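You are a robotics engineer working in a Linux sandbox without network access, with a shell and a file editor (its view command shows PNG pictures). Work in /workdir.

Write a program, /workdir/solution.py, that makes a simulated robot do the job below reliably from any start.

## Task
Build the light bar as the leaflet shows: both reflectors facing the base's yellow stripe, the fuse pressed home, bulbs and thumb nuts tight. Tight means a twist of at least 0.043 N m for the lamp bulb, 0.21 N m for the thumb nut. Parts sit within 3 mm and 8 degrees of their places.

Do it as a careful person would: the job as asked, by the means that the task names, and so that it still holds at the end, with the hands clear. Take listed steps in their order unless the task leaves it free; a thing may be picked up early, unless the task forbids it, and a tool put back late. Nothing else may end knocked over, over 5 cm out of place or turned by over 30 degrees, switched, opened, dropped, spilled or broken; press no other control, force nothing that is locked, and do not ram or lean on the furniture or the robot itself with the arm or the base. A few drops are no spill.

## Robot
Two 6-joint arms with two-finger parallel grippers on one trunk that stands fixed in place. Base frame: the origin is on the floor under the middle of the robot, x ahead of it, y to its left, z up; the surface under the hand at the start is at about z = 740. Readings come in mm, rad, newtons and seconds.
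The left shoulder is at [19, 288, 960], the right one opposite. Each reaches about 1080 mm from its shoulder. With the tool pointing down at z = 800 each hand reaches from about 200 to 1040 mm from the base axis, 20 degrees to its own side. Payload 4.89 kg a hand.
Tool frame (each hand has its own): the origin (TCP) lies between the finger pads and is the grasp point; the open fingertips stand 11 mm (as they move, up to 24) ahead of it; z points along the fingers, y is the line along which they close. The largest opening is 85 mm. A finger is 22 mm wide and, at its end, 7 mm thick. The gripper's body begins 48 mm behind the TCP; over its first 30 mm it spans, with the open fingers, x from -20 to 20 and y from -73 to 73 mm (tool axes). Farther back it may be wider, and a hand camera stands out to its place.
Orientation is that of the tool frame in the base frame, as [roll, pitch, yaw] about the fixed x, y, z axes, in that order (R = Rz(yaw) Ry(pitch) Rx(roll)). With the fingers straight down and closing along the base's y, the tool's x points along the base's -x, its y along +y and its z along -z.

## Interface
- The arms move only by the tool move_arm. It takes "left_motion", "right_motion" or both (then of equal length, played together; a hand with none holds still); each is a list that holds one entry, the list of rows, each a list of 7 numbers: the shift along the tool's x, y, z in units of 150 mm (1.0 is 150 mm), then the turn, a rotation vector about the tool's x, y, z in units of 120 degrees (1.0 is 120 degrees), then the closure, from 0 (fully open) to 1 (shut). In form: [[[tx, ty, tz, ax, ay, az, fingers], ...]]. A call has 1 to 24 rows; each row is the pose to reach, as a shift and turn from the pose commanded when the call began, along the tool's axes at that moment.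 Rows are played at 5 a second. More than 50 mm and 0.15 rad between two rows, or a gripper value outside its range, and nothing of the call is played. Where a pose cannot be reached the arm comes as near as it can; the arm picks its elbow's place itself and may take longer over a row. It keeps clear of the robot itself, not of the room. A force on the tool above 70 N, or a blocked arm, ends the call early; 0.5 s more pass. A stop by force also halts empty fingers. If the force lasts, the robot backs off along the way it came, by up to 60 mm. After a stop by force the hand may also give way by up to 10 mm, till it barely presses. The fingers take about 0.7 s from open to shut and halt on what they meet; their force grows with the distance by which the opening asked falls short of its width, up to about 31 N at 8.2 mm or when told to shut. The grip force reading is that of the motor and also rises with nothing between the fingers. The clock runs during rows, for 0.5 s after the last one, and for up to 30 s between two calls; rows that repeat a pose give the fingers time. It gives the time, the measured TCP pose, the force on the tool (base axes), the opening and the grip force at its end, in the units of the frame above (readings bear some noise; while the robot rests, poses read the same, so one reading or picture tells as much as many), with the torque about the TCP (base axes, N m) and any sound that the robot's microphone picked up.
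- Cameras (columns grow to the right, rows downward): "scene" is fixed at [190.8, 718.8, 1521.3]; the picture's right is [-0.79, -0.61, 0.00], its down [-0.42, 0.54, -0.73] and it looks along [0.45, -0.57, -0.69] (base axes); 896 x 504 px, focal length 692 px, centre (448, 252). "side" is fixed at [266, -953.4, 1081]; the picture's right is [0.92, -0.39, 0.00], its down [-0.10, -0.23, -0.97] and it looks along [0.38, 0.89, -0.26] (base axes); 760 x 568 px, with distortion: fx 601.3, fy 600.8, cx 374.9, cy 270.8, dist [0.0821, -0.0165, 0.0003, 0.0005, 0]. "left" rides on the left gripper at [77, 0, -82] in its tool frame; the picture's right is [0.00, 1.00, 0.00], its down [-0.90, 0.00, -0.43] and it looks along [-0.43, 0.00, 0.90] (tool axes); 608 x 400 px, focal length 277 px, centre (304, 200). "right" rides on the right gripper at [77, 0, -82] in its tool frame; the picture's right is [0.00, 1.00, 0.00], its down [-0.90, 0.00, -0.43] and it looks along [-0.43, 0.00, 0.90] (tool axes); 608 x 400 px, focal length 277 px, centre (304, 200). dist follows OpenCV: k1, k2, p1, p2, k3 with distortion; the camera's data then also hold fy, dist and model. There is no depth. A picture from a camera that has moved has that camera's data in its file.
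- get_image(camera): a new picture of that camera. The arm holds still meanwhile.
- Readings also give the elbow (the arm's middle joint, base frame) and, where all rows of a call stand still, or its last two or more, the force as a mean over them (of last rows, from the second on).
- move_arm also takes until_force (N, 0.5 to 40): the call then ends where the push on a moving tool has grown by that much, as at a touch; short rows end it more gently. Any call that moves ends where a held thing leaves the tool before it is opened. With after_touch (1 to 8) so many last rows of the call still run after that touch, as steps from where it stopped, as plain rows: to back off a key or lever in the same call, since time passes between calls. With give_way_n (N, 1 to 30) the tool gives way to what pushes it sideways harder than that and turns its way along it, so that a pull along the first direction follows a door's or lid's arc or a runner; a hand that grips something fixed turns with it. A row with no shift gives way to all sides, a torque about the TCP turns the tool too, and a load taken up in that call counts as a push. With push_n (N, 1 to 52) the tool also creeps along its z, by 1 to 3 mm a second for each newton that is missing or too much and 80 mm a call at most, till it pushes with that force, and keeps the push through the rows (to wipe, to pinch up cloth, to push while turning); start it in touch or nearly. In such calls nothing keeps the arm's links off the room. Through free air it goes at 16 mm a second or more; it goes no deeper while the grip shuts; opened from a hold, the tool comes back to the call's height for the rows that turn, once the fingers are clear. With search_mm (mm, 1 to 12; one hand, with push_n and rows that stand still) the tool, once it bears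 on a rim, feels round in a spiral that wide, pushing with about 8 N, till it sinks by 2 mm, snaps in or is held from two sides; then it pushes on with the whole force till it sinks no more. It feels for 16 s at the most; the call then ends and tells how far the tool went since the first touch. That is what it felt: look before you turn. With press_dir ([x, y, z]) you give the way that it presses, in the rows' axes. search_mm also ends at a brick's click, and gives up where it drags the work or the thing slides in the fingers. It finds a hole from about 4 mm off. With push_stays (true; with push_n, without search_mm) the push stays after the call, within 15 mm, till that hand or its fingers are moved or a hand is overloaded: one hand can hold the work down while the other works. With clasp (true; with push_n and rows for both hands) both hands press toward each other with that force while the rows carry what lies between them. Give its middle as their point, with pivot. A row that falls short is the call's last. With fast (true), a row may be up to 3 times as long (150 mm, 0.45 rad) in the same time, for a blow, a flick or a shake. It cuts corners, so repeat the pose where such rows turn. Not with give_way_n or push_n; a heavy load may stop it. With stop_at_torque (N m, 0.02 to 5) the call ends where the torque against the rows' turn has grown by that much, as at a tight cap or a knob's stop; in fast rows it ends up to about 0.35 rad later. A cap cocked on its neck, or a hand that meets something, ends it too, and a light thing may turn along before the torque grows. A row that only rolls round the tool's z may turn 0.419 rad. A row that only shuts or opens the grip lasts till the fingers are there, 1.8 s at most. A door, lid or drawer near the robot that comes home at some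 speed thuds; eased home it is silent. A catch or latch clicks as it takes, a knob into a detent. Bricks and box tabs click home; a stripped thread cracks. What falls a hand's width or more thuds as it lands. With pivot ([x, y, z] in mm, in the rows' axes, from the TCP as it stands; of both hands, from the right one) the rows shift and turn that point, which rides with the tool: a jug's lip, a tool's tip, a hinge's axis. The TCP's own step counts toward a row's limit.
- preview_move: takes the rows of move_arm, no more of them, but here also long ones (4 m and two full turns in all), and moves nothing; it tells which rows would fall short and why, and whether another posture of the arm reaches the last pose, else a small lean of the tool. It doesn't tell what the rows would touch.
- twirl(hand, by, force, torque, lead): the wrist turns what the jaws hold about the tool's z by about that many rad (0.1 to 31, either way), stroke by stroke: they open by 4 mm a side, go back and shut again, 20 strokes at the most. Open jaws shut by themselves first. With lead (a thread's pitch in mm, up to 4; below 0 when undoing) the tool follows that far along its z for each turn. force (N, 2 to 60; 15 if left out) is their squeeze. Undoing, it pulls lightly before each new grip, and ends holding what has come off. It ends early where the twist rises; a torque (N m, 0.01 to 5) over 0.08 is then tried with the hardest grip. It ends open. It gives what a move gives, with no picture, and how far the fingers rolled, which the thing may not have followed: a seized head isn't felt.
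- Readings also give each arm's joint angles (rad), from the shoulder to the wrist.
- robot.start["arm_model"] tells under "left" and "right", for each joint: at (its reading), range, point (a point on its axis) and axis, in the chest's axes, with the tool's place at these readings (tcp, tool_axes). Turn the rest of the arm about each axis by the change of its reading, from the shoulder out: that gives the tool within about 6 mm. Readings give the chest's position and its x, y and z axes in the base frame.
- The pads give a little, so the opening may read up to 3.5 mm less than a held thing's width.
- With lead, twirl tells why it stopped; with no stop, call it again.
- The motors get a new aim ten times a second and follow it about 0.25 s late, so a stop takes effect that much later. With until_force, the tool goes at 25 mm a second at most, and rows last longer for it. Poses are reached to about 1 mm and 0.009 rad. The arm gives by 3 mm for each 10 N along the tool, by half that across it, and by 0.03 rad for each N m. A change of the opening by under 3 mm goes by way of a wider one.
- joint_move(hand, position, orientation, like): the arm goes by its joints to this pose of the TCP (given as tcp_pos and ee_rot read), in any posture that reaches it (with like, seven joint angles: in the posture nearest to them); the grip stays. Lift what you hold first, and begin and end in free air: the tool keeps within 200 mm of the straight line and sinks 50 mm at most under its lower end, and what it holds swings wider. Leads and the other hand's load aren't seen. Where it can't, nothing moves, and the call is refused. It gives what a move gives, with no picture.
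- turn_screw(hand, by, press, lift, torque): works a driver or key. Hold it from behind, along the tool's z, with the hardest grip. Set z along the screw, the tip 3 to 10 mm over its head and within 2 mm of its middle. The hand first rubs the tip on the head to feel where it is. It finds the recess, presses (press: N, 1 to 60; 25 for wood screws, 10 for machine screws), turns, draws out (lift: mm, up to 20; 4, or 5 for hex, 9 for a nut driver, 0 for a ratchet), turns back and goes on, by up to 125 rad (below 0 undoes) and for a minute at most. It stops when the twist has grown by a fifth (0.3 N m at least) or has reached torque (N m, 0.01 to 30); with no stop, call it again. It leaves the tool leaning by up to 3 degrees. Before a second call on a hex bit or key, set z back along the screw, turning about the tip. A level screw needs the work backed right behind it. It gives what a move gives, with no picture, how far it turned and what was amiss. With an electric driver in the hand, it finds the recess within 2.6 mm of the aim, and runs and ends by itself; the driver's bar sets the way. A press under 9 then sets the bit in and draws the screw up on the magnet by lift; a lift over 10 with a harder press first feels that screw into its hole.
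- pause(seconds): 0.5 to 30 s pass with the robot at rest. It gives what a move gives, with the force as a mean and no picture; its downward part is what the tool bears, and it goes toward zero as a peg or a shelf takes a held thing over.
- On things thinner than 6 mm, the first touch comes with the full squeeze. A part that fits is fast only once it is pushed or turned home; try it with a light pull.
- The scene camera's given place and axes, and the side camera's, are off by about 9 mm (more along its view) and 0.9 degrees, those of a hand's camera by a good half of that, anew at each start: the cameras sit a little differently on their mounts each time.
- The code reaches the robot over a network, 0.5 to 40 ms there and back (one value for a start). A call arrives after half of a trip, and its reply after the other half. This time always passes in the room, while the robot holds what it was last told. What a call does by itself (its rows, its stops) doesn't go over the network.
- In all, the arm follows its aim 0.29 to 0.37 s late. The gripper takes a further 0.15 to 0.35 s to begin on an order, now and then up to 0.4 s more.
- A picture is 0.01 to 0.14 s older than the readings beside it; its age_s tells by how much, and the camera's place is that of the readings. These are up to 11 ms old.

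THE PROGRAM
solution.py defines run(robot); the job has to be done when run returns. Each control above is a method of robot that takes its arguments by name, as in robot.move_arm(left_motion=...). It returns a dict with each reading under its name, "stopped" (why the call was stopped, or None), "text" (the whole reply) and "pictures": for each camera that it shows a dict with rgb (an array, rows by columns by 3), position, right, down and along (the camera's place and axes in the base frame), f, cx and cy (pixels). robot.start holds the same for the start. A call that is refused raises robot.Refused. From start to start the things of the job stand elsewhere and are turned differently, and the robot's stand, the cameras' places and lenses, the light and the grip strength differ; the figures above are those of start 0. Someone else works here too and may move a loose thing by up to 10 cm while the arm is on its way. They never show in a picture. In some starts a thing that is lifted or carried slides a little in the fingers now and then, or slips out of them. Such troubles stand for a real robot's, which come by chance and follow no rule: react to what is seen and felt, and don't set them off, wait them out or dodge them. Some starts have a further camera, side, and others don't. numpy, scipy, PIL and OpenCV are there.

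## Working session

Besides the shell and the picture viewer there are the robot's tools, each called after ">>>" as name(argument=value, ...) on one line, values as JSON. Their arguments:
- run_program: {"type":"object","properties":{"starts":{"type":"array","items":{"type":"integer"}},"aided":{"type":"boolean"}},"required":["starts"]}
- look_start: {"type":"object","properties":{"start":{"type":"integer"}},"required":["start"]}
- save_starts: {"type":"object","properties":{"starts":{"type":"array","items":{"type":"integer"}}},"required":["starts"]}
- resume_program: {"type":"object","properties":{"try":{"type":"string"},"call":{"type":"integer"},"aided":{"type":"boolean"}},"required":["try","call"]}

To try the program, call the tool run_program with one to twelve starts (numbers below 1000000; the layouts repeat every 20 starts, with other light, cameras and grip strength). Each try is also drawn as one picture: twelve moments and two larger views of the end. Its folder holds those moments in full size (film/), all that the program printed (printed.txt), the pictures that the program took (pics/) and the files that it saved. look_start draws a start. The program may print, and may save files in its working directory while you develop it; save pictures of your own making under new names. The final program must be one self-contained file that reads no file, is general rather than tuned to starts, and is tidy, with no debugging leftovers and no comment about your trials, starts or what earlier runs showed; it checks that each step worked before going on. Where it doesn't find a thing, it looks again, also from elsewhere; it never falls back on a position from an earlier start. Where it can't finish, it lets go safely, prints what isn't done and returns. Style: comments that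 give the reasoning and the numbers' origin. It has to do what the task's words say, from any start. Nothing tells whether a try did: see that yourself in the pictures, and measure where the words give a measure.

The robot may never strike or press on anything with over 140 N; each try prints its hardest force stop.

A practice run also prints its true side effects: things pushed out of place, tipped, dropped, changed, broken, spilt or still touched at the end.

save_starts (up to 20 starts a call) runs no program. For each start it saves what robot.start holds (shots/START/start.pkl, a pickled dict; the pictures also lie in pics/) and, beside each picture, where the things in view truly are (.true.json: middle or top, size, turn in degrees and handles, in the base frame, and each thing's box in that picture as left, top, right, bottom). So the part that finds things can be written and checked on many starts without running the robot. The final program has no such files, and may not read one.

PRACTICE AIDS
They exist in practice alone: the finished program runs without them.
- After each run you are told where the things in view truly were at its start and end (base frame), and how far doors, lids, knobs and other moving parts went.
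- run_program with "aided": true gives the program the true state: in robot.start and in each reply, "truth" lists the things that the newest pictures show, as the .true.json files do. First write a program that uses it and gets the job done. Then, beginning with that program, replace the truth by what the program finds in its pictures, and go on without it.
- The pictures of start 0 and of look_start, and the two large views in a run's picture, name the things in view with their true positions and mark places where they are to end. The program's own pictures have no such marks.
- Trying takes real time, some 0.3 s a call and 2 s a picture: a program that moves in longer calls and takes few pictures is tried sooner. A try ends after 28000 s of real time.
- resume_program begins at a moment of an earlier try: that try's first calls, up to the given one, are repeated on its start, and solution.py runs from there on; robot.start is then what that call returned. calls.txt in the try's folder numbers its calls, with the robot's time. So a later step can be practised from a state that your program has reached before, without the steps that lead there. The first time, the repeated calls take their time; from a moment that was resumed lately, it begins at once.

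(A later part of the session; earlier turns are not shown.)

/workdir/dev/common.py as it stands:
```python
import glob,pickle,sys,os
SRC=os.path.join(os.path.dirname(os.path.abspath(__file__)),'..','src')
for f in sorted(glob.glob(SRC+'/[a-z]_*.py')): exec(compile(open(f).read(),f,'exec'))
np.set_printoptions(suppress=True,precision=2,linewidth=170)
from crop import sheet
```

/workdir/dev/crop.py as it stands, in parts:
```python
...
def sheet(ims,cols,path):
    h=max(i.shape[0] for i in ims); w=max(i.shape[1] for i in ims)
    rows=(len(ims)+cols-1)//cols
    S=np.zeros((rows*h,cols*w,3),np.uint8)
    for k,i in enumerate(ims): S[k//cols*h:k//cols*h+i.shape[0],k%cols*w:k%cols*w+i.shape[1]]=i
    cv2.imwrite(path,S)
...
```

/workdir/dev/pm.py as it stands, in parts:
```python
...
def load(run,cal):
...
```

View /workdir/start0/pics/000_scene.png

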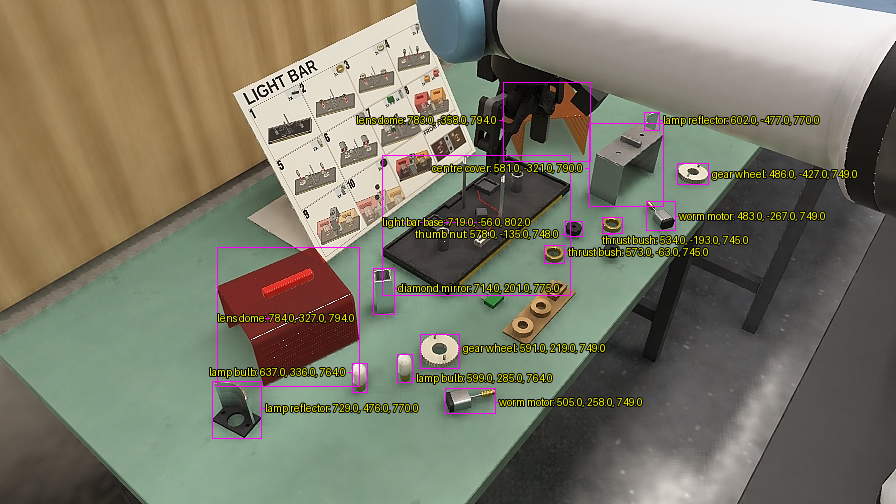

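View /workdir/tmp/lf1.png

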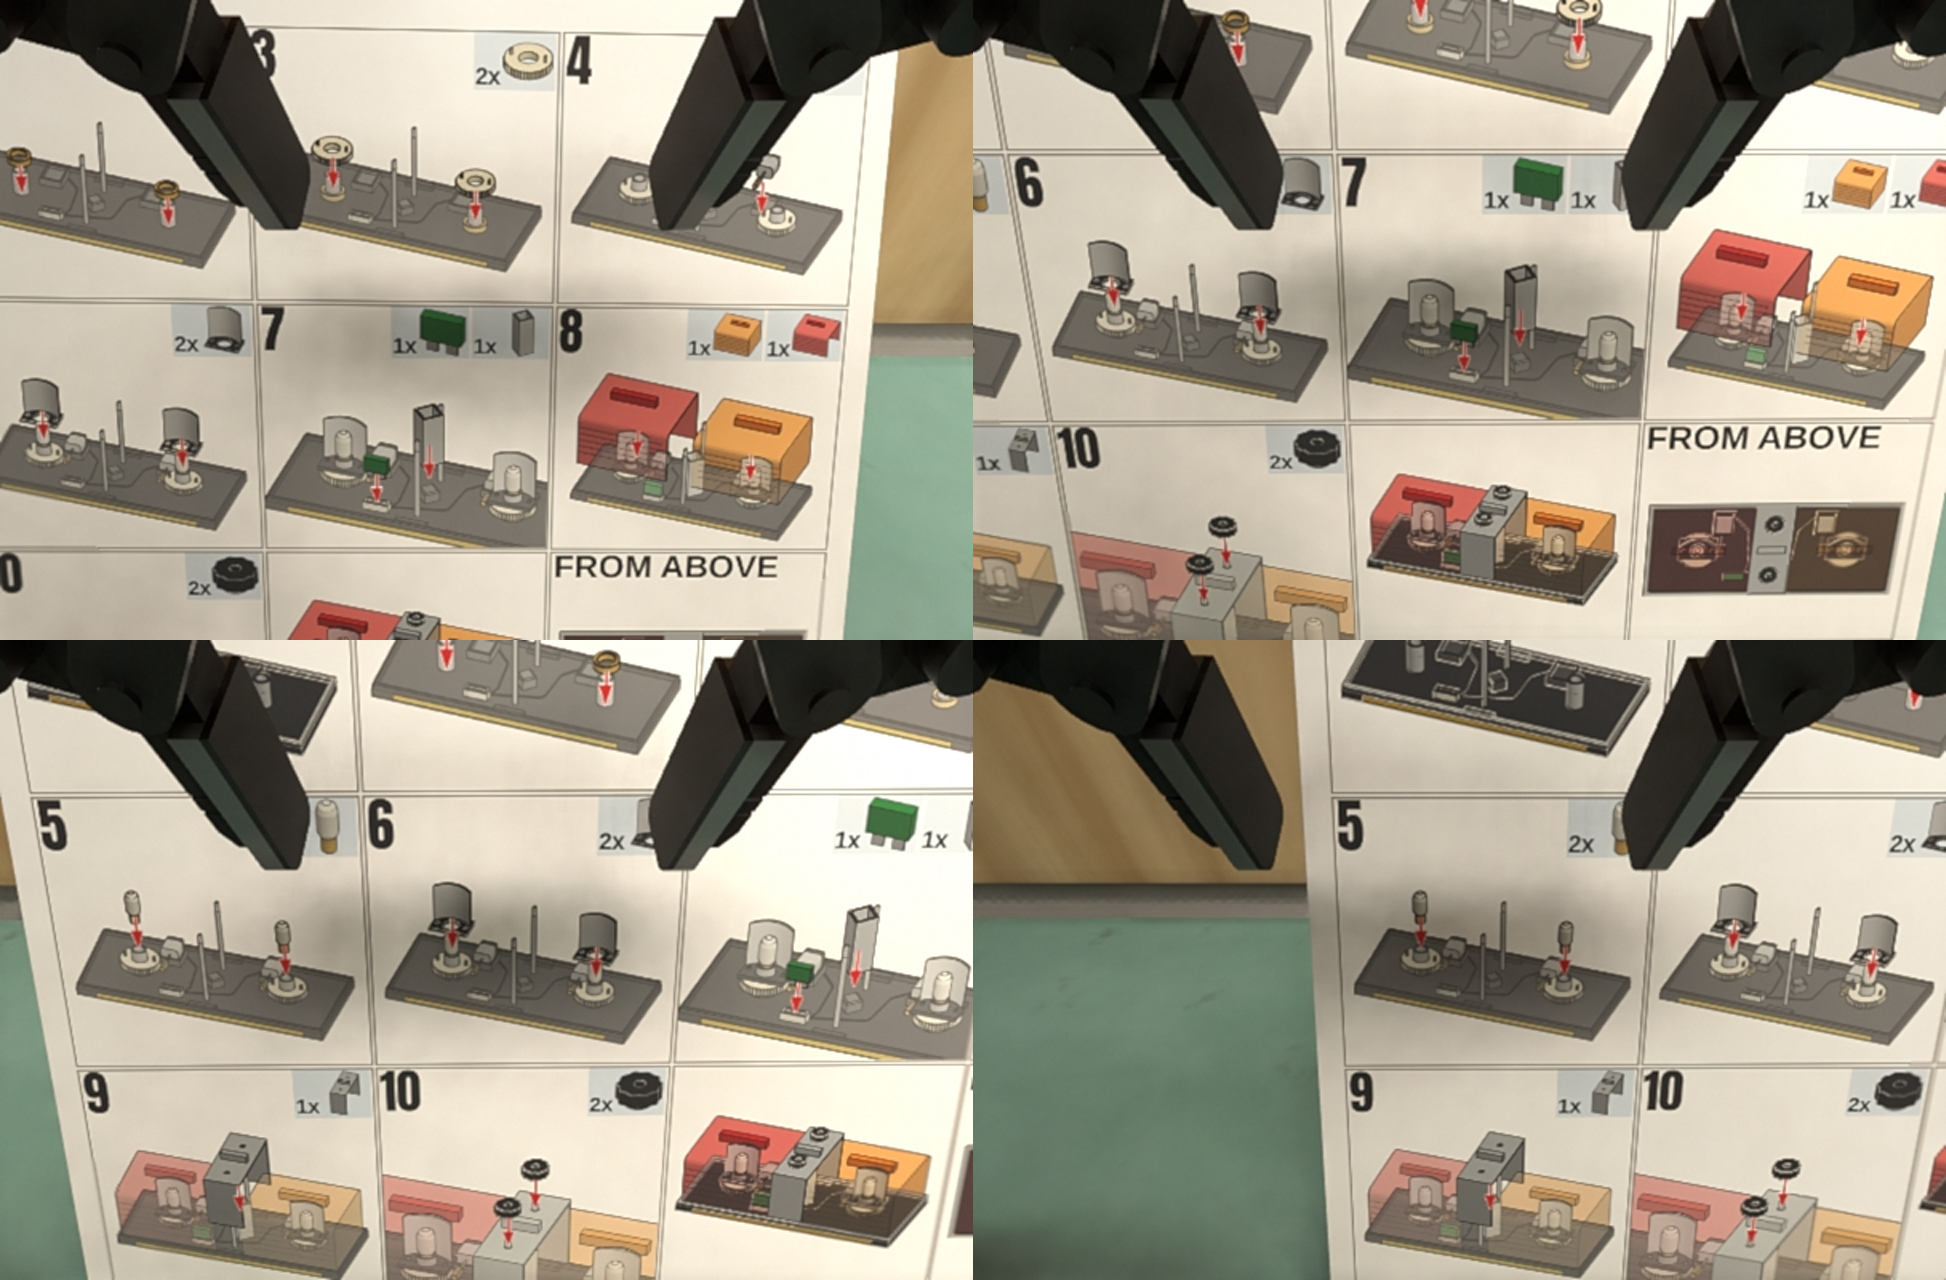

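```bash
cd /workdir && cat dev/e2.py dev/e3.py dev/m3.py dev/k1.py dev/ba.py dev/ba2.py; python -c "
import pickle
for r in ('003','004','005'):
    L=pickle.load(open(f'runs/{r}_start0/log.pkl','rb'))
    print(r,[(i,l['cam'][0],l['tag']) for i,l in enumerate(L)])
"
```

```text
def run(robot):
    x=X(robot)
    def rel(h,d,w=(0,0,0),n=1,rep=0,**kw):
        p0,R0=x.pose(h)
        rows=[[*(np.array(d)*k/n/150),*(np.array(w)*k/n/rad(120)),x.g[h]] for k in range(1,n+1)]
        rows+=[rows[-1]]*rep
        x.last=robot.move_arm(**{h+'_motion':[[[float(v) for v in r] for r in rows]]},**kw)
        p1,R1=x.pose(h)
        print('rel',d,w,n,rep,kw,'got',np.round(R0.T@(p1-p0),1),np.round(Rot.from_matrix(R0.T@R1).as_rotvec(),3),'abs',p1,np.round(Rot.from_matrix(DOWN.T@R1).as_rotvec(),3),x.last['time'])
    def view(h,t,z,yaw,tilt=0,tag='',roll=0):
        R=Rz(rad(yaw))@Ry(-rad(tilt))@Rx(rad(roll))@DOWN
        a=R@CAM_R[:,2]; zc=z+(R@CAM_P)[2]
        d=(t[2]-zc)/a[2]
        x.go(h,np.array(t)-d*a-R@CAM_P,R,fix=False)
        x.last=robot.pause(seconds=0.5)
        x.shot(h,tag)
    def up(h,z=930):
        p,R=x.pose(h); x.go(h,[p[0],p[1],z],R,fix=False)
    try:
        x.go('right',[450,-500,1100],DOWN)
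        h='left'
        for i in range(3): rel(h,[0,0,0])
        for d in (0.3,1,3,10,40):
            for i in range(2):
                rel(h,[0,0,d]); rel(h,[0,0,-d])
        for d in (0.3,1,3):
            rel(h,[d,0,0]); rel(h,[-d,0,0])
        for i in range(2):
            rel(h,[0,0,40],n=4,rep=3); rel(h,[0,0,0]); rel(h,[0,0,-40],n=4,until_force=5)
        x.go(h,[700,30,950],DOWN)
        for yaw,tilt,roll,z in ((0,0,0,900),(0,20,0,900),(0,-25,0,900),(0,0,20,900),(0,0,-20,900),(-45,0,0,950),(-90,0,0,900),(-140,-25,0,900),(-90,-20,0,900),(0,0,0,1000),(45,10,0,950),(90,0,0,900),(150,-25,0,900),(90,-25,0,900)):
            view(h,[740,40,750],z,yaw,tilt,'cal',roll)
        for name,t,z,yaws in (('gear',[591,219,750],775,(90,45)),('motor',[505,258,750],778,(0,-45,-90,-135)),('fuse',[595,75,745],775,(-135,-90,0,90)),('holder',[525,55,748],785,(90,0,-90)),
                ('bush',[573,-63,748],778,(-90,0)),('nut',[578,-135,750],778,(0,90)),('bulb',[599,285,770],808,(90,0,-90)),('mirror',[714,201,790],835,(-90,-45,90)),
                ('refl',[729,476,765],825,(90,135,45,0,-60,-120)),('dome',[784,327,810],900,(-120,-30,60,150))):
            up(h,900)
            for k,yaw in enumerate(yaws):
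                if k==0 or name in('mirror','refl'): 
                    up(h,890); view(h,t,890,yaw,0,name+'_hi')
                if name=='dome' and k==0: continue
                view(h,t,z,yaw,0,name)
        up(h,1000)
    finally: x.save()
def run(robot):
    x=X(robot)
    try:
        B=lambda a,b,z:np.array([718.4,-55.9,740])+Rz(rad(-91.4))@[a,b,z]
        x.go('left',[560,140,1000],DOWN)
        x.go('right',[560,-330,1050],DOWN)
        R=Rz(rad(90))@Ry(-rad(60))@DOWN
        x.go('right',[560,-200,1080],R)
        x.look('right',[560,140,1075],270,R,'hand')
        x.g['left']=0.65; x.rel('left',[0,0,0]); x.shot('right','hand')
        x.go('left',[560,140,1000],Rz(rad(90))@DOWN)
        for g in (0,0.3,0.65,0.85,1):
            x.g['left']=g; x.rel('left',[0,0,0]); x.shot('right','hand'); x.shot('left','fingers')
        x.go('right',[560,-250,1080],R); x.go('right',[560,-330,1050],DOWN)
        h='left'
        for name,p,z0 in (('table',[640,130,0],780),('floor',B(-145,0,0),790),('rim',B(-176,0,0),795),('post',B(-105,0,0),825),('cradle',B(-72,26,0),800),('socket',B(-55,-42,0),800),('cradlefloor',B(-72,42,0),800)):
            R=Rz(rad(-91.4))@DOWN
            x.go(h,[p[0],p[1],920],R,fix=False); x.go(h,[p[0],p[1],z0],R)
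            print(name); x.rel(h,[0,0,30],n=24,until_force=3); x.last=robot.pause(seconds=0.5); print(x.last['left_tcp_pos'],x.last['left_wrist_force'],x.extra())
            x.shot(h,'touch')
            x.up(h,920)
        x.g[h]=0
        for t,z,yaw,tilt in (((-72,42,20),815,-90,0),((-72,42,20),830,-90,-25),((-90,20,20),830,0,0),((-95,0,20),830,-135,0),((0,0,60),890,-90,0),((0,0,20),890,0,-25),((0,0,60),890,90,0)):
            x.up(h,920); x.view(h,B(*t),920,yaw,tilt,'base_hi'); x.view(h,B(*t),z,yaw,tilt,'base')
        x.up(h,1000); x.go(h,[500,400,1050],DOWN)
        h='right'
        x.go(h,[700,-130,950],DOWN)
        for yaw,tilt,roll,z in ((0,0,0,900),(0,20,0,900),(0,-25,0,900),(0,0,20,900),(-90,0,0,900),(-140,-25,0,900),(0,0,0,1000),(90,0,0,900),(140,-25,0,900)):
            x.view(h,[740,-130,750],z,yaw,tilt,'cal',roll)
        for name,t,z,yaws in (('cover',[581,-321,820],870,(90,40,0,-90)),('dome',[783,-358,820],900,(-130,-42,48,138))):
            x.up(h,900)
            for yaw in yaws: x.view(h,t,z,yaw,0,name)
        x.up(h,1000)
    finally: x.save()
from pm import *
V=load('004_start0',{'left':[-1.286,.842,6.182,3.75,-4.291,2.891]})
W=load('005_start0',{'left':[0]*6,'right':[0]*6})
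for v in W:
    if v.cam=='left': v.mounting=V[0].mounting; v.free=V[0].free
p=dict(l=356,w=144,il=347,iw=135,f=12,h=19,px=105,pR=10.3,pr=7.8,ph=50,sy=40,sr=2.9,st=2,sh=125,fx=-50,fy=-42,fl=31.4,fw=12.9,fil=23,fiw=4.7,fh=24,dw=18.6,dh=26,cx=72,cy=42.5,cw=31,cl=37,ct=2.5,ch=23,tl=42,ty=58,th=19)
obs=[[on(718,-55.8,-91.4),V[:14]+W[23:33],[0,1,2,5]]]
p,S=pfit('base',obs,p=p,fixed=['sh'],reaches=(2,2,1.5,1.5,1,1,1),cal=True,sig=.5)
ims=[draw(W[i],[(S,obs[0][0])],size=950) for i in(24,26)]
o2=[[obs[0][0],W[33:42],[0,1,2,5]]]
pfit('base',o2,p=p,fixed=list(p),reaches=(12,8,8,6,4,3,2,2,1.5,1.5,1,1),cal=True)
pfit('base',o2,p=p,fixed=['sh'],reaches=(1.5,1.5,1,1,1),cal=True,sig=.5)
sheet(ims,2,'../tmp/b.png')
def near(T,d=230): 
    return [v for v in V+W[23:] if norm(v.camera[:3,3]-T[:3,3])<d and v.shows(v.project(T[:3,3]),40) and (v.cam=='left')==(T[1,3]>-200)]
ims=[];P={}
for name,T,fixed,show,q in (('bush',on(572.3,-62.5,0),['h'],(V[32],V[33]),{}),('nut',on(577.2,-134.5,84+18),['h','br'],(V[35],V[36]),{}),
    ('motor',on(505,258,-35),['h'],(V[18],V[21]),{}),('refl',on(728.25,479.15,-169.8),['H'],(V[54],V[56]),dict(y=18,y0=-15,y1=19,px=20.7,r=34,t=2.2)),('holder',on(520.3,61,-90),[],(V[28],V[29]),dict(l=152)),('dome',on(784,327,73),['H'],(V[60],V[61]),{}),('dome',on(783,-358,-42),['H'],(W[46],W[47]),{}),('cover',on(581,-321,-4),['H'],(W[42],W[44]),{})):
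    obs=[[T,near(T,330 if name in('dome','cover') else 230),[0,1,2,5] if name in('bush','nut','mirror','refl','dome','gear','cover') else [0,1,5]]]
    print(len(obs[0][1]),end=' ')
    p,S=pfit(name,obs,fixed,spacing=.8,p={**PM[name][0],**q},reaches=(6,4,3,3,2,2,1.5,1.5,1.5) if name in('motor','dome','cover','holder') else (2,2,1.5,1.5,1.5));P[name]=p
    ims+=[draw(v,[(S,obs[0][0])],size=450) for v in show]
sheet(ims,4,'../tmp/a.png')
from pm import *
V=load('004_start0',{'left':[-1.286,.842,6.182,3.75,-4.291,2.891]})
st=pickle.load(open('../shots/0/start.pkl','rb'));m=st['arm_model']['left']
J6=[0,1,3,4,5,6]
def fk(q):
    T=shift(0,0,960);ax=[];pt=[]
    for j in J6:
        a=unit(np.array(m['axis'][j]));ax.append(T[:3,:3]@a);pt.append(apply(T,m['point'][j]))
        T=T@about(m['point'][j],turn(*a*(q[j]-m['at'][j])))
    T=T@pose(np.array(m['tool_axes']).T,m['tcp']);ax=np.array(ax);pt=np.array(pt)
    return T,np.r_[np.cross(ax,T[:3,3]-pt).T,ax.T*300]
A=[];b=[];c=[]
for v in V:
    Tt=pose(Rotation.from_euler('xyz',v.last['left_ee_rot']).as_matrix(),v.last['left_tcp_pos'])
    Tf,J=fk(v.last['left_joint angles'])
    d=lambda X,Y:np.r_[X[:3,3]-Y[:3,3],rotvec(X@inv(Y))*300]
    A.append(J);b.append(d(v.tool,Tt));c.append(d(Tf,Tt))
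    if len(A)<15 or len(A)%6==0: print(v.last['left_tcp_pos'],b[-1],c[-1])
A=np.concatenate(A);b=np.concatenate(b)
x=np.linalg.lstsq(A,b,rcond=None)[0];print(x*1000,(b).reshape(-1,6).std(0),(A@x-b).reshape(-1,6).std(0),(A@x-b).reshape(-1,6).mean(0))
import pickle,cv2,numpy as np,sys
from scipy.spatial.transform import Rotation as Rot
from scipy.optimize import least_squares
np.set_printoptions(suppress=True,precision=3,linewidth=150)
L=pickle.load(open('../runs/004_start0/log.pkl','rb'))
M=[];V=[]
for l in L:
    c=l['reply']['pictures']['left']; p=np.array(l['last']['left_tcp_pos']); R=Rot.from_euler('xyz',l['last']['left_ee_rot']).as_matrix()
    Rc=np.array([c['right'],c['down'],c['along']]).T
    M.append(np.r_[R.T@(c['position']-p),Rot.from_matrix(R.T@Rc).as_rotvec()*1000])
    V.append((c['position'],Rot.from_matrix(Rc).as_matrix(),c['rgb']))
M=np.array(M);print(M.mean(0),M.std(0)); print(M[:14])
for s in range(8):
    d=pickle.load(open(f'../shots/{s}/start.pkl','rb'))
    for h in ('left','right'):
        c=d['pictures'][h]; p=np.array(d[h+'_tcp_pos']); R=Rot.from_euler('xyz',d[h+'_ee_rot']).as_matrix()
        Rc=np.array([c['right'],c['down'],c['along']]).T
        print(s,h,R.T@(c['position']-p),Rot.from_matrix(R.T@Rc).as_rotvec()*1000, np.array(d['arm_model'][h]['tcp'])+[0,0,960]-p)
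L2=pickle.load(open('../runs/003_start0/log.pkl','rb'))
V=V[:14]
for l in L2:
    c=l['reply']['pictures']['left'];Rc=np.array([c['right'],c['down'],c['along']]).T
    V.append((c['position'],Rot.from_matrix(Rc).as_matrix(),c['rgb']))
sift=cv2.SIFT_create(0,3,0.02,10,1.6,enable_precise_upscale=True)
dark=np.max([v[2].max(2) for v in V[14:]],0)<110
mask=(cv2.dilate(dark.astype(np.uint8),np.ones((21,21)))==0).astype(np.uint8)
F=[sift.detectAndCompute(cv2.cvtColor(v[2],cv2.COLOR_RGB2GRAY),mask) for v in V]
bf=cv2.BFMatcher();P=[]
for i in range(len(V)):
    for j in range(i):
        m=[a for a,b in bf.knnMatch(F[i][1],F[j][1],2) if a.distance<0.7*b.distance and F[i][0][a.queryIdx].size<8]
        P+=[(i,j,*F[i][0][a.queryIdx].pt,*F[j][0][a.trainIdx].pt) for a in m]
P=np.array(P);print(len(P))
pos=np.array([v[0] for v in V]);Rs=np.array([v[1] for v in V])
def res(x,P):
    dR=Rot.from_rotvec(x[3:6]/1000).as_matrix()
    def ray(i,uv):
        n=(uv-[304+x[7],200+x[8]])/(277+x[6]); r2=(n**2).sum(1,keepdims=True); n=n*(1+x[9]*r2/100)
        d=np.c_[n,np.ones(len(n))]@dR.T
        return pos[i]+Rs[i]@x[:3],np.einsum('nij,nj->ni',Rs[i],d)
    o1,d1=ray(P[:,0].astype(int),P[:,2:4]);o2,d2=ray(P[:,1].astype(int),P[:,4:6])
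    n=np.cross(d1,d2);nn=(n**2).sum(1);b=o2-o1
    t1=(np.cross(b,d2)*n).sum(1)/nn;t2=(np.cross(b,d1)*n).sum(1)/nn
    return (b*n).sum(1)/np.sqrt(nn)/np.sqrt(t1**2+t2**2)*277
for name,free,sel in (('ext',6,P[:,0]<99),('ext cal only',6,P[:,0]<14),('f',7,P[:,0]<99),('all',10,P[:,0]<99),('all cal only',10,P[:,0]<14)):
    x=np.zeros(10);x[7:9]=-0.5
    Q=P[sel]
    for sc in (3,1,0.3):
        r=least_squares(lambda y:res(np.r_[y,x[free:]],Q),x[:free],loss='cauchy',f_scale=sc);x[:free]=r.x
    e=res(x,Q);print(name,x,np.median(abs(e)),(abs(e)<1).sum())
print('--- tcp based')
Mr=Rot.from_rotvec(M.mean(0)[3:]/1000).as_matrix()
LL=L[:14]+L2
pos_c,Rs_c=pos,Rs
Rt=np.array([Rot.from_euler('xyz',l['last']['left_ee_rot']).as_matrix() for l in LL])
pos_t=np.array([l['last']['left_tcp_pos'] for l in LL])+Rt@np.array([77,0,-82.]);Rs_t=Rt@Mr
for nm,(pos,Rs) in (('cam',(pos_c,Rs_c)),('tcp',(pos_t,Rs_t))):
  for name,free,sel in (('ext',6,P[:,0]<99),('cal only',6,P[:,0]<14),('cal f',7,P[:,0]<14)):
    x=np.zeros(10);x[7:9]=-0.5
    Q=P[sel]
    for sc in (3,1,0.3):
        r=least_squares(lambda y:res(np.r_[y,x[free:]],Q),x[:free],loss='cauchy',f_scale=sc);x[:free]=r.x
    e=res(x,Q);print(nm,name,x,np.median(abs(e[abs(e)<1])),(abs(e)<1).sum())
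    print('   ',np.array([np.median(abs(e[(abs(e)<2)&((Q[:,0]==i)|(Q[:,1]==i))])) for i in range(int(Q[:,0].max())+1)]).round(2))
print([l['reply']['pictures']['left']['age_s'] for l in LL])
from pm import *
from scipy.optimize import least_squares
def ba(V,free=6):
    sift=cv2.SIFT_create(0,3,0.02,10,1.6,enable_precise_upscale=True)
    F=[sift.detectAndCompute(cv2.cvtColor(v.rgb,cv2.COLOR_RGB2GRAY),v.free) for v in V]
    bf=cv2.BFMatcher();P=[]
    for i in range(len(V)):
        for j in range(i):
            m=[a for a,b in bf.knnMatch(F[i][1],F[j][1],2) if a.distance<0.7*b.distance and F[i][0][a.queryIdx].size<8]
            P+=[(i,j,*F[i][0][a.queryIdx].pt,*F[j][0][a.trainIdx].pt) for a in m]
    P=np.array(P)
    pos=np.array([v.nominal[:3,3] for v in V]);Rs=np.array([v.nominal[:3,:3] for v in V])
    def res(x):
        dR=Rotation.from_rotvec(x[3:6]/1000).as_matrix()
        def ray(i,uv):
            n=(uv-[303.5+x[7],199.5+x[8]])/(277+x[6]); r2=(n**2).sum(1,keepdims=True); n=n*(1+x[9]*r2/100)
            d=np.c_[n,np.ones(len(n))]@dR.T
            return pos[i]+Rs[i]@x[:3],np.einsum('nij,nj->ni',Rs[i],d)
        o1,d1=ray(P[:,0].astype(int),P[:,2:4]);o2,d2=ray(P[:,1].astype(int),P[:,4:6])
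        n=np.cross(d1,d2);nn=(n**2).sum(1);b=o2-o1
        t1=(np.cross(b,d2)*n).sum(1)/nn;t2=(np.cross(b,d1)*n).sum(1)/nn
        return (b*n).sum(1)/np.sqrt(nn)/np.sqrt(t1**2+t2**2)*277
    x=np.zeros(10)
    for sc in (3,1,0.3):
        r=least_squares(lambda y:res(np.r_[y,x[free:]]),x[:free],loss='cauchy',f_scale=sc,bounds=(-40,40));x[:free]=r.x
    e=res(x);print(x,np.median(abs(e[abs(e)<1])),(abs(e)<1).sum(),len(e));return x
if __name__=='__main__':
    W=load('005_start0',{'left':[0]*6,'right':[0]*6})
    ba(W[33:42]);ba(W[33:42],7);ba(W[33:42],10);ba(W[33:]);ba(W[23:33])
    ims=[]
    for s in range(10):
        d=pickle.load(open(f'../shots/{s}/start.pkl','rb'))
        for h in('left','right'): ims.append((255*(d['pictures'][h]['rgb'][220:,:,::-1]/255)**.6).astype(np.uint8))
    sheet(ims[:18],3,'../tmp/a.png')
003 [(0, 'l', 'leaf'), (1, 'l', 'leaf'), (2, 'l', 'leaf'), (3, 'l', 'leaf'), (4, 'l', 'leaf'), (5, 'l', 'leaf'), (6, 'l', 'leaf'), (7, 'l', 'leaf'), (8, 'l', 'leaf'), (9, 'l', 'leaf'), (10, 'l', 'leaf'), (11, 'l', 'leaf')]
004 [(0, 'l', 'cal'), (1, 'l', 'cal'), (2, 'l', 'cal'), (3, 'l', 'cal'), (4, 'l', 'cal'), (5, 'l', 'cal'), (6, 'l', 'cal'), (7, 'l', 'cal'), (8, 'l', 'cal'), (9, 'l', 'cal'), (10, 'l', 'cal'), (11, 'l', 'cal'), (12, 'l', 'cal'), (13, 'l', 'cal'), (14, 'l', 'gear_hi'), (15, 'l', 'gear'), (16, 'l', 'gear'), (17, 'l', 'motor_hi'), (18, 'l', 'motor'), (19, 'l', 'motor'), (20, 'l', 'motor'), (21, 'l', 'motor'), (22, 'l', 'fuse_hi'), (23, 'l', 'fuse'), (24, 'l', 'fuse'), (25, 'l', 'fuse'), (26, 'l', 'fuse'), (27, 'l', 'holder_hi'), (28, 'l', 'holder'), (29, 'l', 'holder'), (30, 'l', 'holder'), (31, 'l', 'bush_hi'), (32, 'l', 'bush'), (33, 'l', 'bush'), (34, 'l', 'nut_hi'), (35, 'l', 'nut'), (36, 'l', 'nut'), (37, 'l', 'bulb_hi'), (38, 'l',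 'bulb'), (39, 'l', 'bulb'), (40, 'l', 'bulb'), (41, 'l', 'mirror_hi'), (42, 'l', 'mirror'), (43, 'l', 'mirror_hi'), (44, 'l', 'mirror'), (45, 'l', 'mirror_hi'), (46, 'l', 'mirror'), (47, 'l', 'refl_hi'), (48, 'l', 'refl'), (49, 'l', 'refl_hi'), (50, 'l', 'refl'), (51, 'l', 'refl_hi'), (52, 'l', 'refl'), (53, 'l', 'refl_hi'), (54, 'l', 'refl'), (55, 'l', 'refl_hi'), (56, 'l', 'refl'), (57, 'l', 'refl_hi'), (58, 'l', 'refl'), (59, 'l', 'dome_hi'), (60, 'l', 'dome'), (61, 'l', 'dome'), (62, 'l', 'dome')]
005 [(0, 'r', 'hand'), (1, 'r', 'hand'), (2, 'r', 'hand'), (3, 'l', 'fingers'), (4, 'r', 'hand'), (5, 'l', 'fingers'), (6, 'r', 'hand'), (7, 'l', 'fingers'), (8, 'r', 'hand'), (9, 'l', 'fingers'), (10, 'r', 'hand'), (11, 'l', 'fingers'), (12, 'l', 'touch'), (13, 'l', 'touch'), (14, 'l', 'touch'), (15, 'l', 'touch'), (16, 'l', 'touch'), (17, 'l', 'touch'), (18, 'l', 'touch'), (19, 'l', 'base_hi'), (20, 'l', 'base'), (21, 'l', 'base_hi'), (22, 'l', 'base'), (23, 'l', 'base_hi'), (24, 'l', 'base'), (25, 'l', 'base_hi'), (26, 'l', 'base'), (27, 'l', 'base_hi'), (28, 'l', 'base'), (29, 'l', 'base_hi'), (30, 'l', 'base'), (31, 'l', 'base_hi'), (32, 'l', 'base'), (33, 'r', 'cal'), (34, 'r', 'cal'), (35, 'r', 'cal'), (36, 'r', 'cal'), (37, 'r', 'cal'), (38, 'r', 'cal'), (39, 'r', 'cal'), (40, 'r', 'cal'), (41, 'r', 'cal'), (42, 'r', 'cover'), (43, 'r', 'cover'), (44, 'r', 'cover'), (45, 'r', 'cover'), (46, 'r', 'dome'), (47, 'r', 'dome'), (48, 'r', 'dome'), (49, 'r', 'dome')]
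```

```bash
cd /workdir/dev && cat > t1.py <<'E'
from pm import *
V=load('004_start0',{'left':[-1.286,.842,6.182,3.75,-4.291,2.891]})
W=load('005_start0',{'left':[0]*6,'right':[0]*6})
ims=[v.rgb[:,:,::-1] for v in (V[9],W[24],W[26],W[28],V[23],V[35],V[38],V[52],W[39],W[42],W[47],W[7])]
sheet(ims,3,'../tmp/a.png')
E
python t1.py; python -c "
import pickle,numpy as np
np.set_printoptions(suppress=True,precision=4,linewidth=170)
d=pickle.load(open('../shots/0/start.pkl','rb'))
print(d.keys()); print(d['arm_model']); print(d['text'])
"; cat ../runs/005_start0/printed.txt | head -60
```

```text
dict_keys(['stopped', 'text', 'time', 'left_tcp_pos', 'left_ee_rot', 'left_wrist_force', 'left_moment', 'left_grip_width', 'left_grasp_force', 'left_joint angles', 'left_elbow', 'right_tcp_pos', 'right_ee_rot', 'right_wrist_force', 'right_moment', 'right_grip_width', 'right_grasp_force', 'right_joint angles', 'right_elbow', 'chest position', 'chest axes', 'pictures', 'arm_model'])
{'left': {'at': [0.30369, 0.15586, 0.0, 1.60082, 1.75685, 1.57062, 0.30386], 'range': [[-2.96706, 2.96706], [-1.65806, 1.95477], [0.0, 0.0], [0.03491, 2.86234], [-1.15192, 4.76475], [-2.96706, 2.96706], [-3.05433, 3.05433]], 'point': [[60.0, 420.0, 0.0], [18.7, 288.3, 0.0], [18.7, 288.3, 0.0], [120.9, 393.6, 419.8], [488.5, 278.4, 347.4], [450.5, 157.2, 347.4], [545.9, 127.2, 247.4]], 'axis': [[0.0, 0.0, -1.0], [0.2991, 0.9542, 0.0], [0.0, 0.0, 0.0], [0.2991, 0.9542, 0.0], [-0.2991, -0.9542, 0.0], [0.9542, -0.2991, 0.0003], [-0.0002, 0.0003, 1.0]], 'slides': [False, False, False, False, False, False, False], 'tcp': [545.9, 127.2, 105.4], 'tool_axes': [[-1.0, -0.0002, -0.0002], [-0.0002, 1.0, -0.0003], [0.0002, -0.0003, -1.0]]}, 'right': {'at': [0.06126, 0.01553, 0.0, 1.78198, 1.79751, 1.5708, 0.06126], 'range':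 [[-2.96706, 2.96706], [-1.65806, 1.95477], [0.0, 0.0], [0.03491, 2.86234], [-1.15192, 4.76475], [-2.96706, 2.96706], [-3.05433, 3.05433]], 'point': [[60.0, -420.0, 0.0], [51.6, -282.3, 0.0], [51.6, -282.3, 0.0], [66.1, -412.6, 424.9], [447.4, -389.2, 336.8], [439.6, -262.5, 336.8], [539.4, -256.3, 236.8]], 'axis': [[0.0, 0.0, 1.0], [-0.0612, 0.9981, 0.0], [0.0, 0.0, 0.0], [-0.0612, 0.9981, 0.0], [0.0612, -0.9981, 0.0], [-0.9981, -0.0612, 0.0], [0.0, 0.0001, -1.0]], 'slides': [False, False, False, False, False, False, False], 'tcp': [539.4, -256.3, 94.8], 'tool_axes': [[-1.0, 0.0, 0.0], [0.0, 1.0, 0.0001], [0.0, 0.0001, -1.0]]}}
time: 0.0
left_tcp_pos: [545.7, 127.3, 1065.4]
left_ee_rot: [3.141, 0.0, 3.141]
left_wrist_force: [0.1, -0.5, 0.6]
left_moment: [0.01, 0.02, 0.01]
left_grip_width: 85.6
left_grasp_force: 0.1
left_joint angles: [0.304, 0.155, 0.0, 1.6, 1.758, 1.571, 0.304]
left_elbow: [122.5, 394.1, 1382.9]
right_tcp_pos: [539.3, -256.2, 1054.6]
right_ee_rot: [3.141, 0.0, 3.141]
right_wrist_force: [0.5, -0.4, 0.1]
right_moment: [-0.01, 0.0, -0.01]
right_grip_width: 85.5
right_grasp_force: 0.1
right_joint angles: [0.061, 0.016, 0.0, 1.782, 1.798, 1.571, 0.061]
right_elbow: [65.6, -412.2, 1387.0]
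chest position: [-0.1, -0.0, 959.9]
chest axes: [[1.0, 0.0, 0.0], [0.0, 1.0, 0.0], [0.0, 0.0, 1.0]]
rel [0, 0, 0] (0, 0, 0) 1 0 {} got [-0.   0.  -0.1] abs [559.3 140.  999.5] F [-0.7, -0.7, -0.5] [-0.01, 0.0, -0.03] w 29.6 0.0 None 12.4 []
rel [0, 0, 0] (0, 0, 0) 1 0 {} got [-0.  -0.   0.1] abs [560.3 139.9 999.7] F [-1.0, -0.4, -0.5] [-0.01, 0.01, -0.02] w 85.1 0.0 None 18.2 []
rel [0, 0, 0] (0, 0, 0) 1 0 {} got [0. 0. 0.] abs [560.3 139.9 999.7] F [0.3, -0.3, -0.4] [0.01, 0.02, 0.03] w 59.3 0.0 None 19.7 []
rel [0, 0, 0] (0, 0, 0) 1 0 {} got [0. 0. 0.] abs [560.3 139.9 999.7] F [-0.2, -0.1, 0.0] [0.0, 0.02, -0.03] w 29.1 0.1 None 20.9 []
rel [0, 0, 0] (0, 0, 0) 1 0 {} got [0. 0. 0.] abs [560.3 139.9 999.7] F [0.8, 0.3, 0.8] [-0.03, -0.02, 0.0] w 12.5 0.0 None 22.2 []
rel [0, 0, 0] (0, 0, 0) 1 0 {} got [-0.   0.1  0. ] abs [560.2 139.9 999.7] F [0.4, -0.6, -0.1] [0.03, -0.02, 0.0] w 0.1 22.3 None 23.5 []
go left [640 130 920] err [-48.5   7.3  48.6] [-0.004 -0.002  1.888] None [0.7, 0.1, -0.2] 32.4 []
go left [640 130 780] err [-47.6   8.  187.7] [-5.00e-03 -1.00e-03  1.89e+00] None [-0.6, 0.1, -0.2] 33.2 []
go left [640 130 780] err [-47.    8.6 186.5] [-5.00e-03 -1.00e-03  1.89e+00] None [0.5, 0.9, 0.2] 34.1 []
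go left [640 130 780] err [-46.8   9.9 186.6] [-0.013 -0.008  1.883] None [-0.4, -0.2, -0.3] 35.0 []
go left [640 130 780] err [-46.   10.3 185.6] [-0.012 -0.007  1.883] None [-0.3, 0.9, 0.0] 35.8 []
table
rel [0, 0, 30] (0, 0, 0) 24 0 {'until_force': 3} got [-1.5 -0.7 30.3] abs [592.9 141.1 935.3] F [1.1, 0.0, 0.3] [-0.01, 0.01, -0.02] w 0.1 22.3 None 41.3 []
[592.8, 141.1, 935.3] [0.0, -0.5, 0.0] []
go left [721.9  89.1 920. ] err [-128.2   52.7   -1.3] [-0.013 -0.008  1.883] None [-0.1, 0.6, -0.9] 44.0 []
go left [721.9  89.1 790. ] err [-127.1   53.5  128.6] [-0.013 -0.018  1.874] None [0.0, 0.4, -0.1] 44.9 []
go left [721.9  89.1 790. ] err [-126.8   54.   127.4] [-0.023 -0.018  1.874] None [0.1, 0.2, -0.5] 45.7 []
go left [721.9  89.1 790. ] err [-125.7   54.7  127.5] [-0.022 -0.016  1.874] None [0.3, -0.3, 0.6] 46.6 []
go left [721.9  89.1 790. ] err [-125.    55.5  126.5] [-0.024 -0.018  1.866] None [1.0, 0.2, -0.3] 47.5 []
floor
rel [0, 0, 30] (0, 0, 0) 24 0 {'until_force': 3} got [-0.7  1.  29.3] abs [595.9 143.1 887.2] F [0.9, 0.1, 1.1] [-0.02, 0.01, 0.0] w 0.1 22.2 None 52.9 []
[595.9, 143.2, 887.2] [-0.3, -0.3, 0.8] []
go left [722.7 120.  920. ] err [-126.2   24.     0. ] [-0.025 -0.027  1.865] None [0.2, -0.3, -0.4] 55.7 []
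go left [722.7 120.  795. ] err [-125.4   24.7  124. ] [-0.024 -0.028  1.865] None [-0.1, -0.3, 0.2] 56.5 []
go left [722.7 120.  795. ] err [-124.5   25.3  124. ] [-0.024 -0.028  1.865] None [0.3, 0.0, 0.1] 57.4 []
go left [722.7 120.  795. ] err [-123.7   26.5  123.1] [-0.031 -0.027  1.859] None [0.4, -0.6, 1.0] 58.2 []
go left [722.7 120.  795. ] err [-122.8   27.   122.9] [-0.031 -0.027  1.859] None [0.6, 0.3, -0.4] 59.1 []
rim
rel [0, 0, 30] (0, 0, 0) 24 0 {'until_force': 3} got [ 0.3 -0.9 30.1] abs [600.3 146.7 887.8] F [0.5, -0.5, 0.2] [-0.01, -0.03, -0.02] w 0.1 22.2 None 64.6 []
[600.4, 146.7, 887.9] [-0.2, 0.6, -0.4] []
go left [721.   49.1 920. ] err [-117.7   97.7   -0.2] [-0.031 -0.037  1.858] None [0.5, 0.3, 0.0] 67.3 []
go left [721.   49.1 825. ] err [-116.6   98.6   93.9] [-0.032 -0.038  1.85 ] None [0.0, -0.1, 0.1] 68.2 []
go left [721.   49.1 825. ] err [-116.7   98.6   94. ] [-0.032 -0.038  1.85 ] None [-0.2, 0.6, 0.4] 69.0 []
go left [721.   49.1 825. ] err [-115.5   98.9   93. ] [-0.041 -0.038  1.85 ] None [-0.4, 0.8, 0.0] 69.9 []
go left [721.   49.1 825. ] err [-114.7   99.7   93.1] [-0.043 -0.047  1.85 ] None [-0.9, 0.3, 0.3] 70.8 []
post
rel [0, 0, 30] (0, 0, 0) 24 0 {'until_force': 3} got [-0.9 -0.  31.4] abs [605.1 147.4 886.7] F [-0.1, 0.4, 0.4] [0.02, 0.03, 0.01] w 0.1 22.1 None 76.2 []
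[605.2, 147.3, 886.8] [0.8, 0.3, 0.0] []
go left [746.2  15.4 920. ] err [-139.1  133.7   -1.1] [-0.041 -0.048  1.85 ] None [0.4, 0.0, 1.2] 79.0 []
go left [746.2  15.4 800. ] err [-138.6  132.6  118.8] [-0.041 -0.048  1.841] None [-0.4, 0.6, 0.3] 79.8 []
go left [746.2  15.4 800. ] err [-137.7  133.3  117.9] [-0.041 -0.048  1.841] None [0.0, -0.2, 1.0] 80.7 []
go left [746.2  15.4 800. ] err [-137.  134.  118.] [-0.048 -0.054  1.841] None [0.7, 0.4, 0.8] 81.5 []
go left [746.2  15.4 800. ] err [-136.2  134.6  116.7] [-0.048 -0.054  1.841] None [0.8, 0.1, -0.1] 82.4 []
cradle
rel [0, 0, 30] (0, 0, 0) 24 0 {'until_force': 3} got [ 0.9  0.2 28.9] abs [610.4 147.8 887.9] F [-0.4, 0.0, 0.5] [-0.02, 0.01, 0.0] w 0.1 22.3 None 87.9 []
[610.5, 147.8, 888.0] [-0.1, -0.4, -0.1] []
go left [6.778e+02 1.000e-01 9.200e+02] err [-67.6 148.7   0.9] [-0.048 -0.054  1.841] None [-0.2, -1.0, -0.2] 90.6 []
go left [6.778e+02 1.000e-01 8.000e+02] err [-66.8 148.5 120.2] [-0.048 -0.054  1.841] None [-0.2, 0.2, -0.1] 91.5 []
go left [6.778e+02 1.000e-01 8.000e+02] err [-66.2 149.1 119. ] [-0.057 -0.061  1.834] None [0.4, 0.6, 0.8] 92.3 []
go left [6.778e+02 1.000e-01 8.000e+02] err [-66.2 149.1 119.4] [-0.055 -0.059  1.834] None [-0.2, -1.1, -0.7] 93.2 []
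go left [6.778e+02 1.000e-01 8.000e+02] err [-65.3 150.  118.5] [-0.056 -0.069  1.833] None [1.3, 0.2, -0.3] 94.0 []
socket
rel [0, 0, 30] (0, 0, 0) 24 0 {'until_force': 3} got [ 0.6 -0.3 29.8] abs [612.6 148.  888.8] F [-0.7, 0.5, -0.5] [0.0, 0.01, -0.02] w 0.1 22.8 None 99.5 []
[612.6, 148.0, 888.9] [0.5, -0.4, -0.4] []
go left [762.1  15.1 920. ] err [-150.9  133.8    0. ] [-0.056 -0.069  1.833] None [-0.4, -0.1, 0.0] 102.4 []
go left [762.1  15.1 800. ] err [-149.7  133.7  119.1] [-0.056 -0.069  1.833] None [0.8, 0.3, -0.2] 103.2 []
go left [762.1  15.1 800. ] err [-148.9  134.4  119.3] [-0.066 -0.069  1.825] None [1.1, -0.4, 0.0] 104.1 []
go left [762.1  15.1 800. ] err [-148.2  135.   118.2] [-0.068 -0.08   1.824] None [0.1, -0.3, -0.3] 105.0 []
go left [762.1  15.1 800. ] err [-146.6  134.9  118.1] [-0.066 -0.078  1.824] None [-0.1, 0.9, -0.1] 105.8 []
cradlefloor
```

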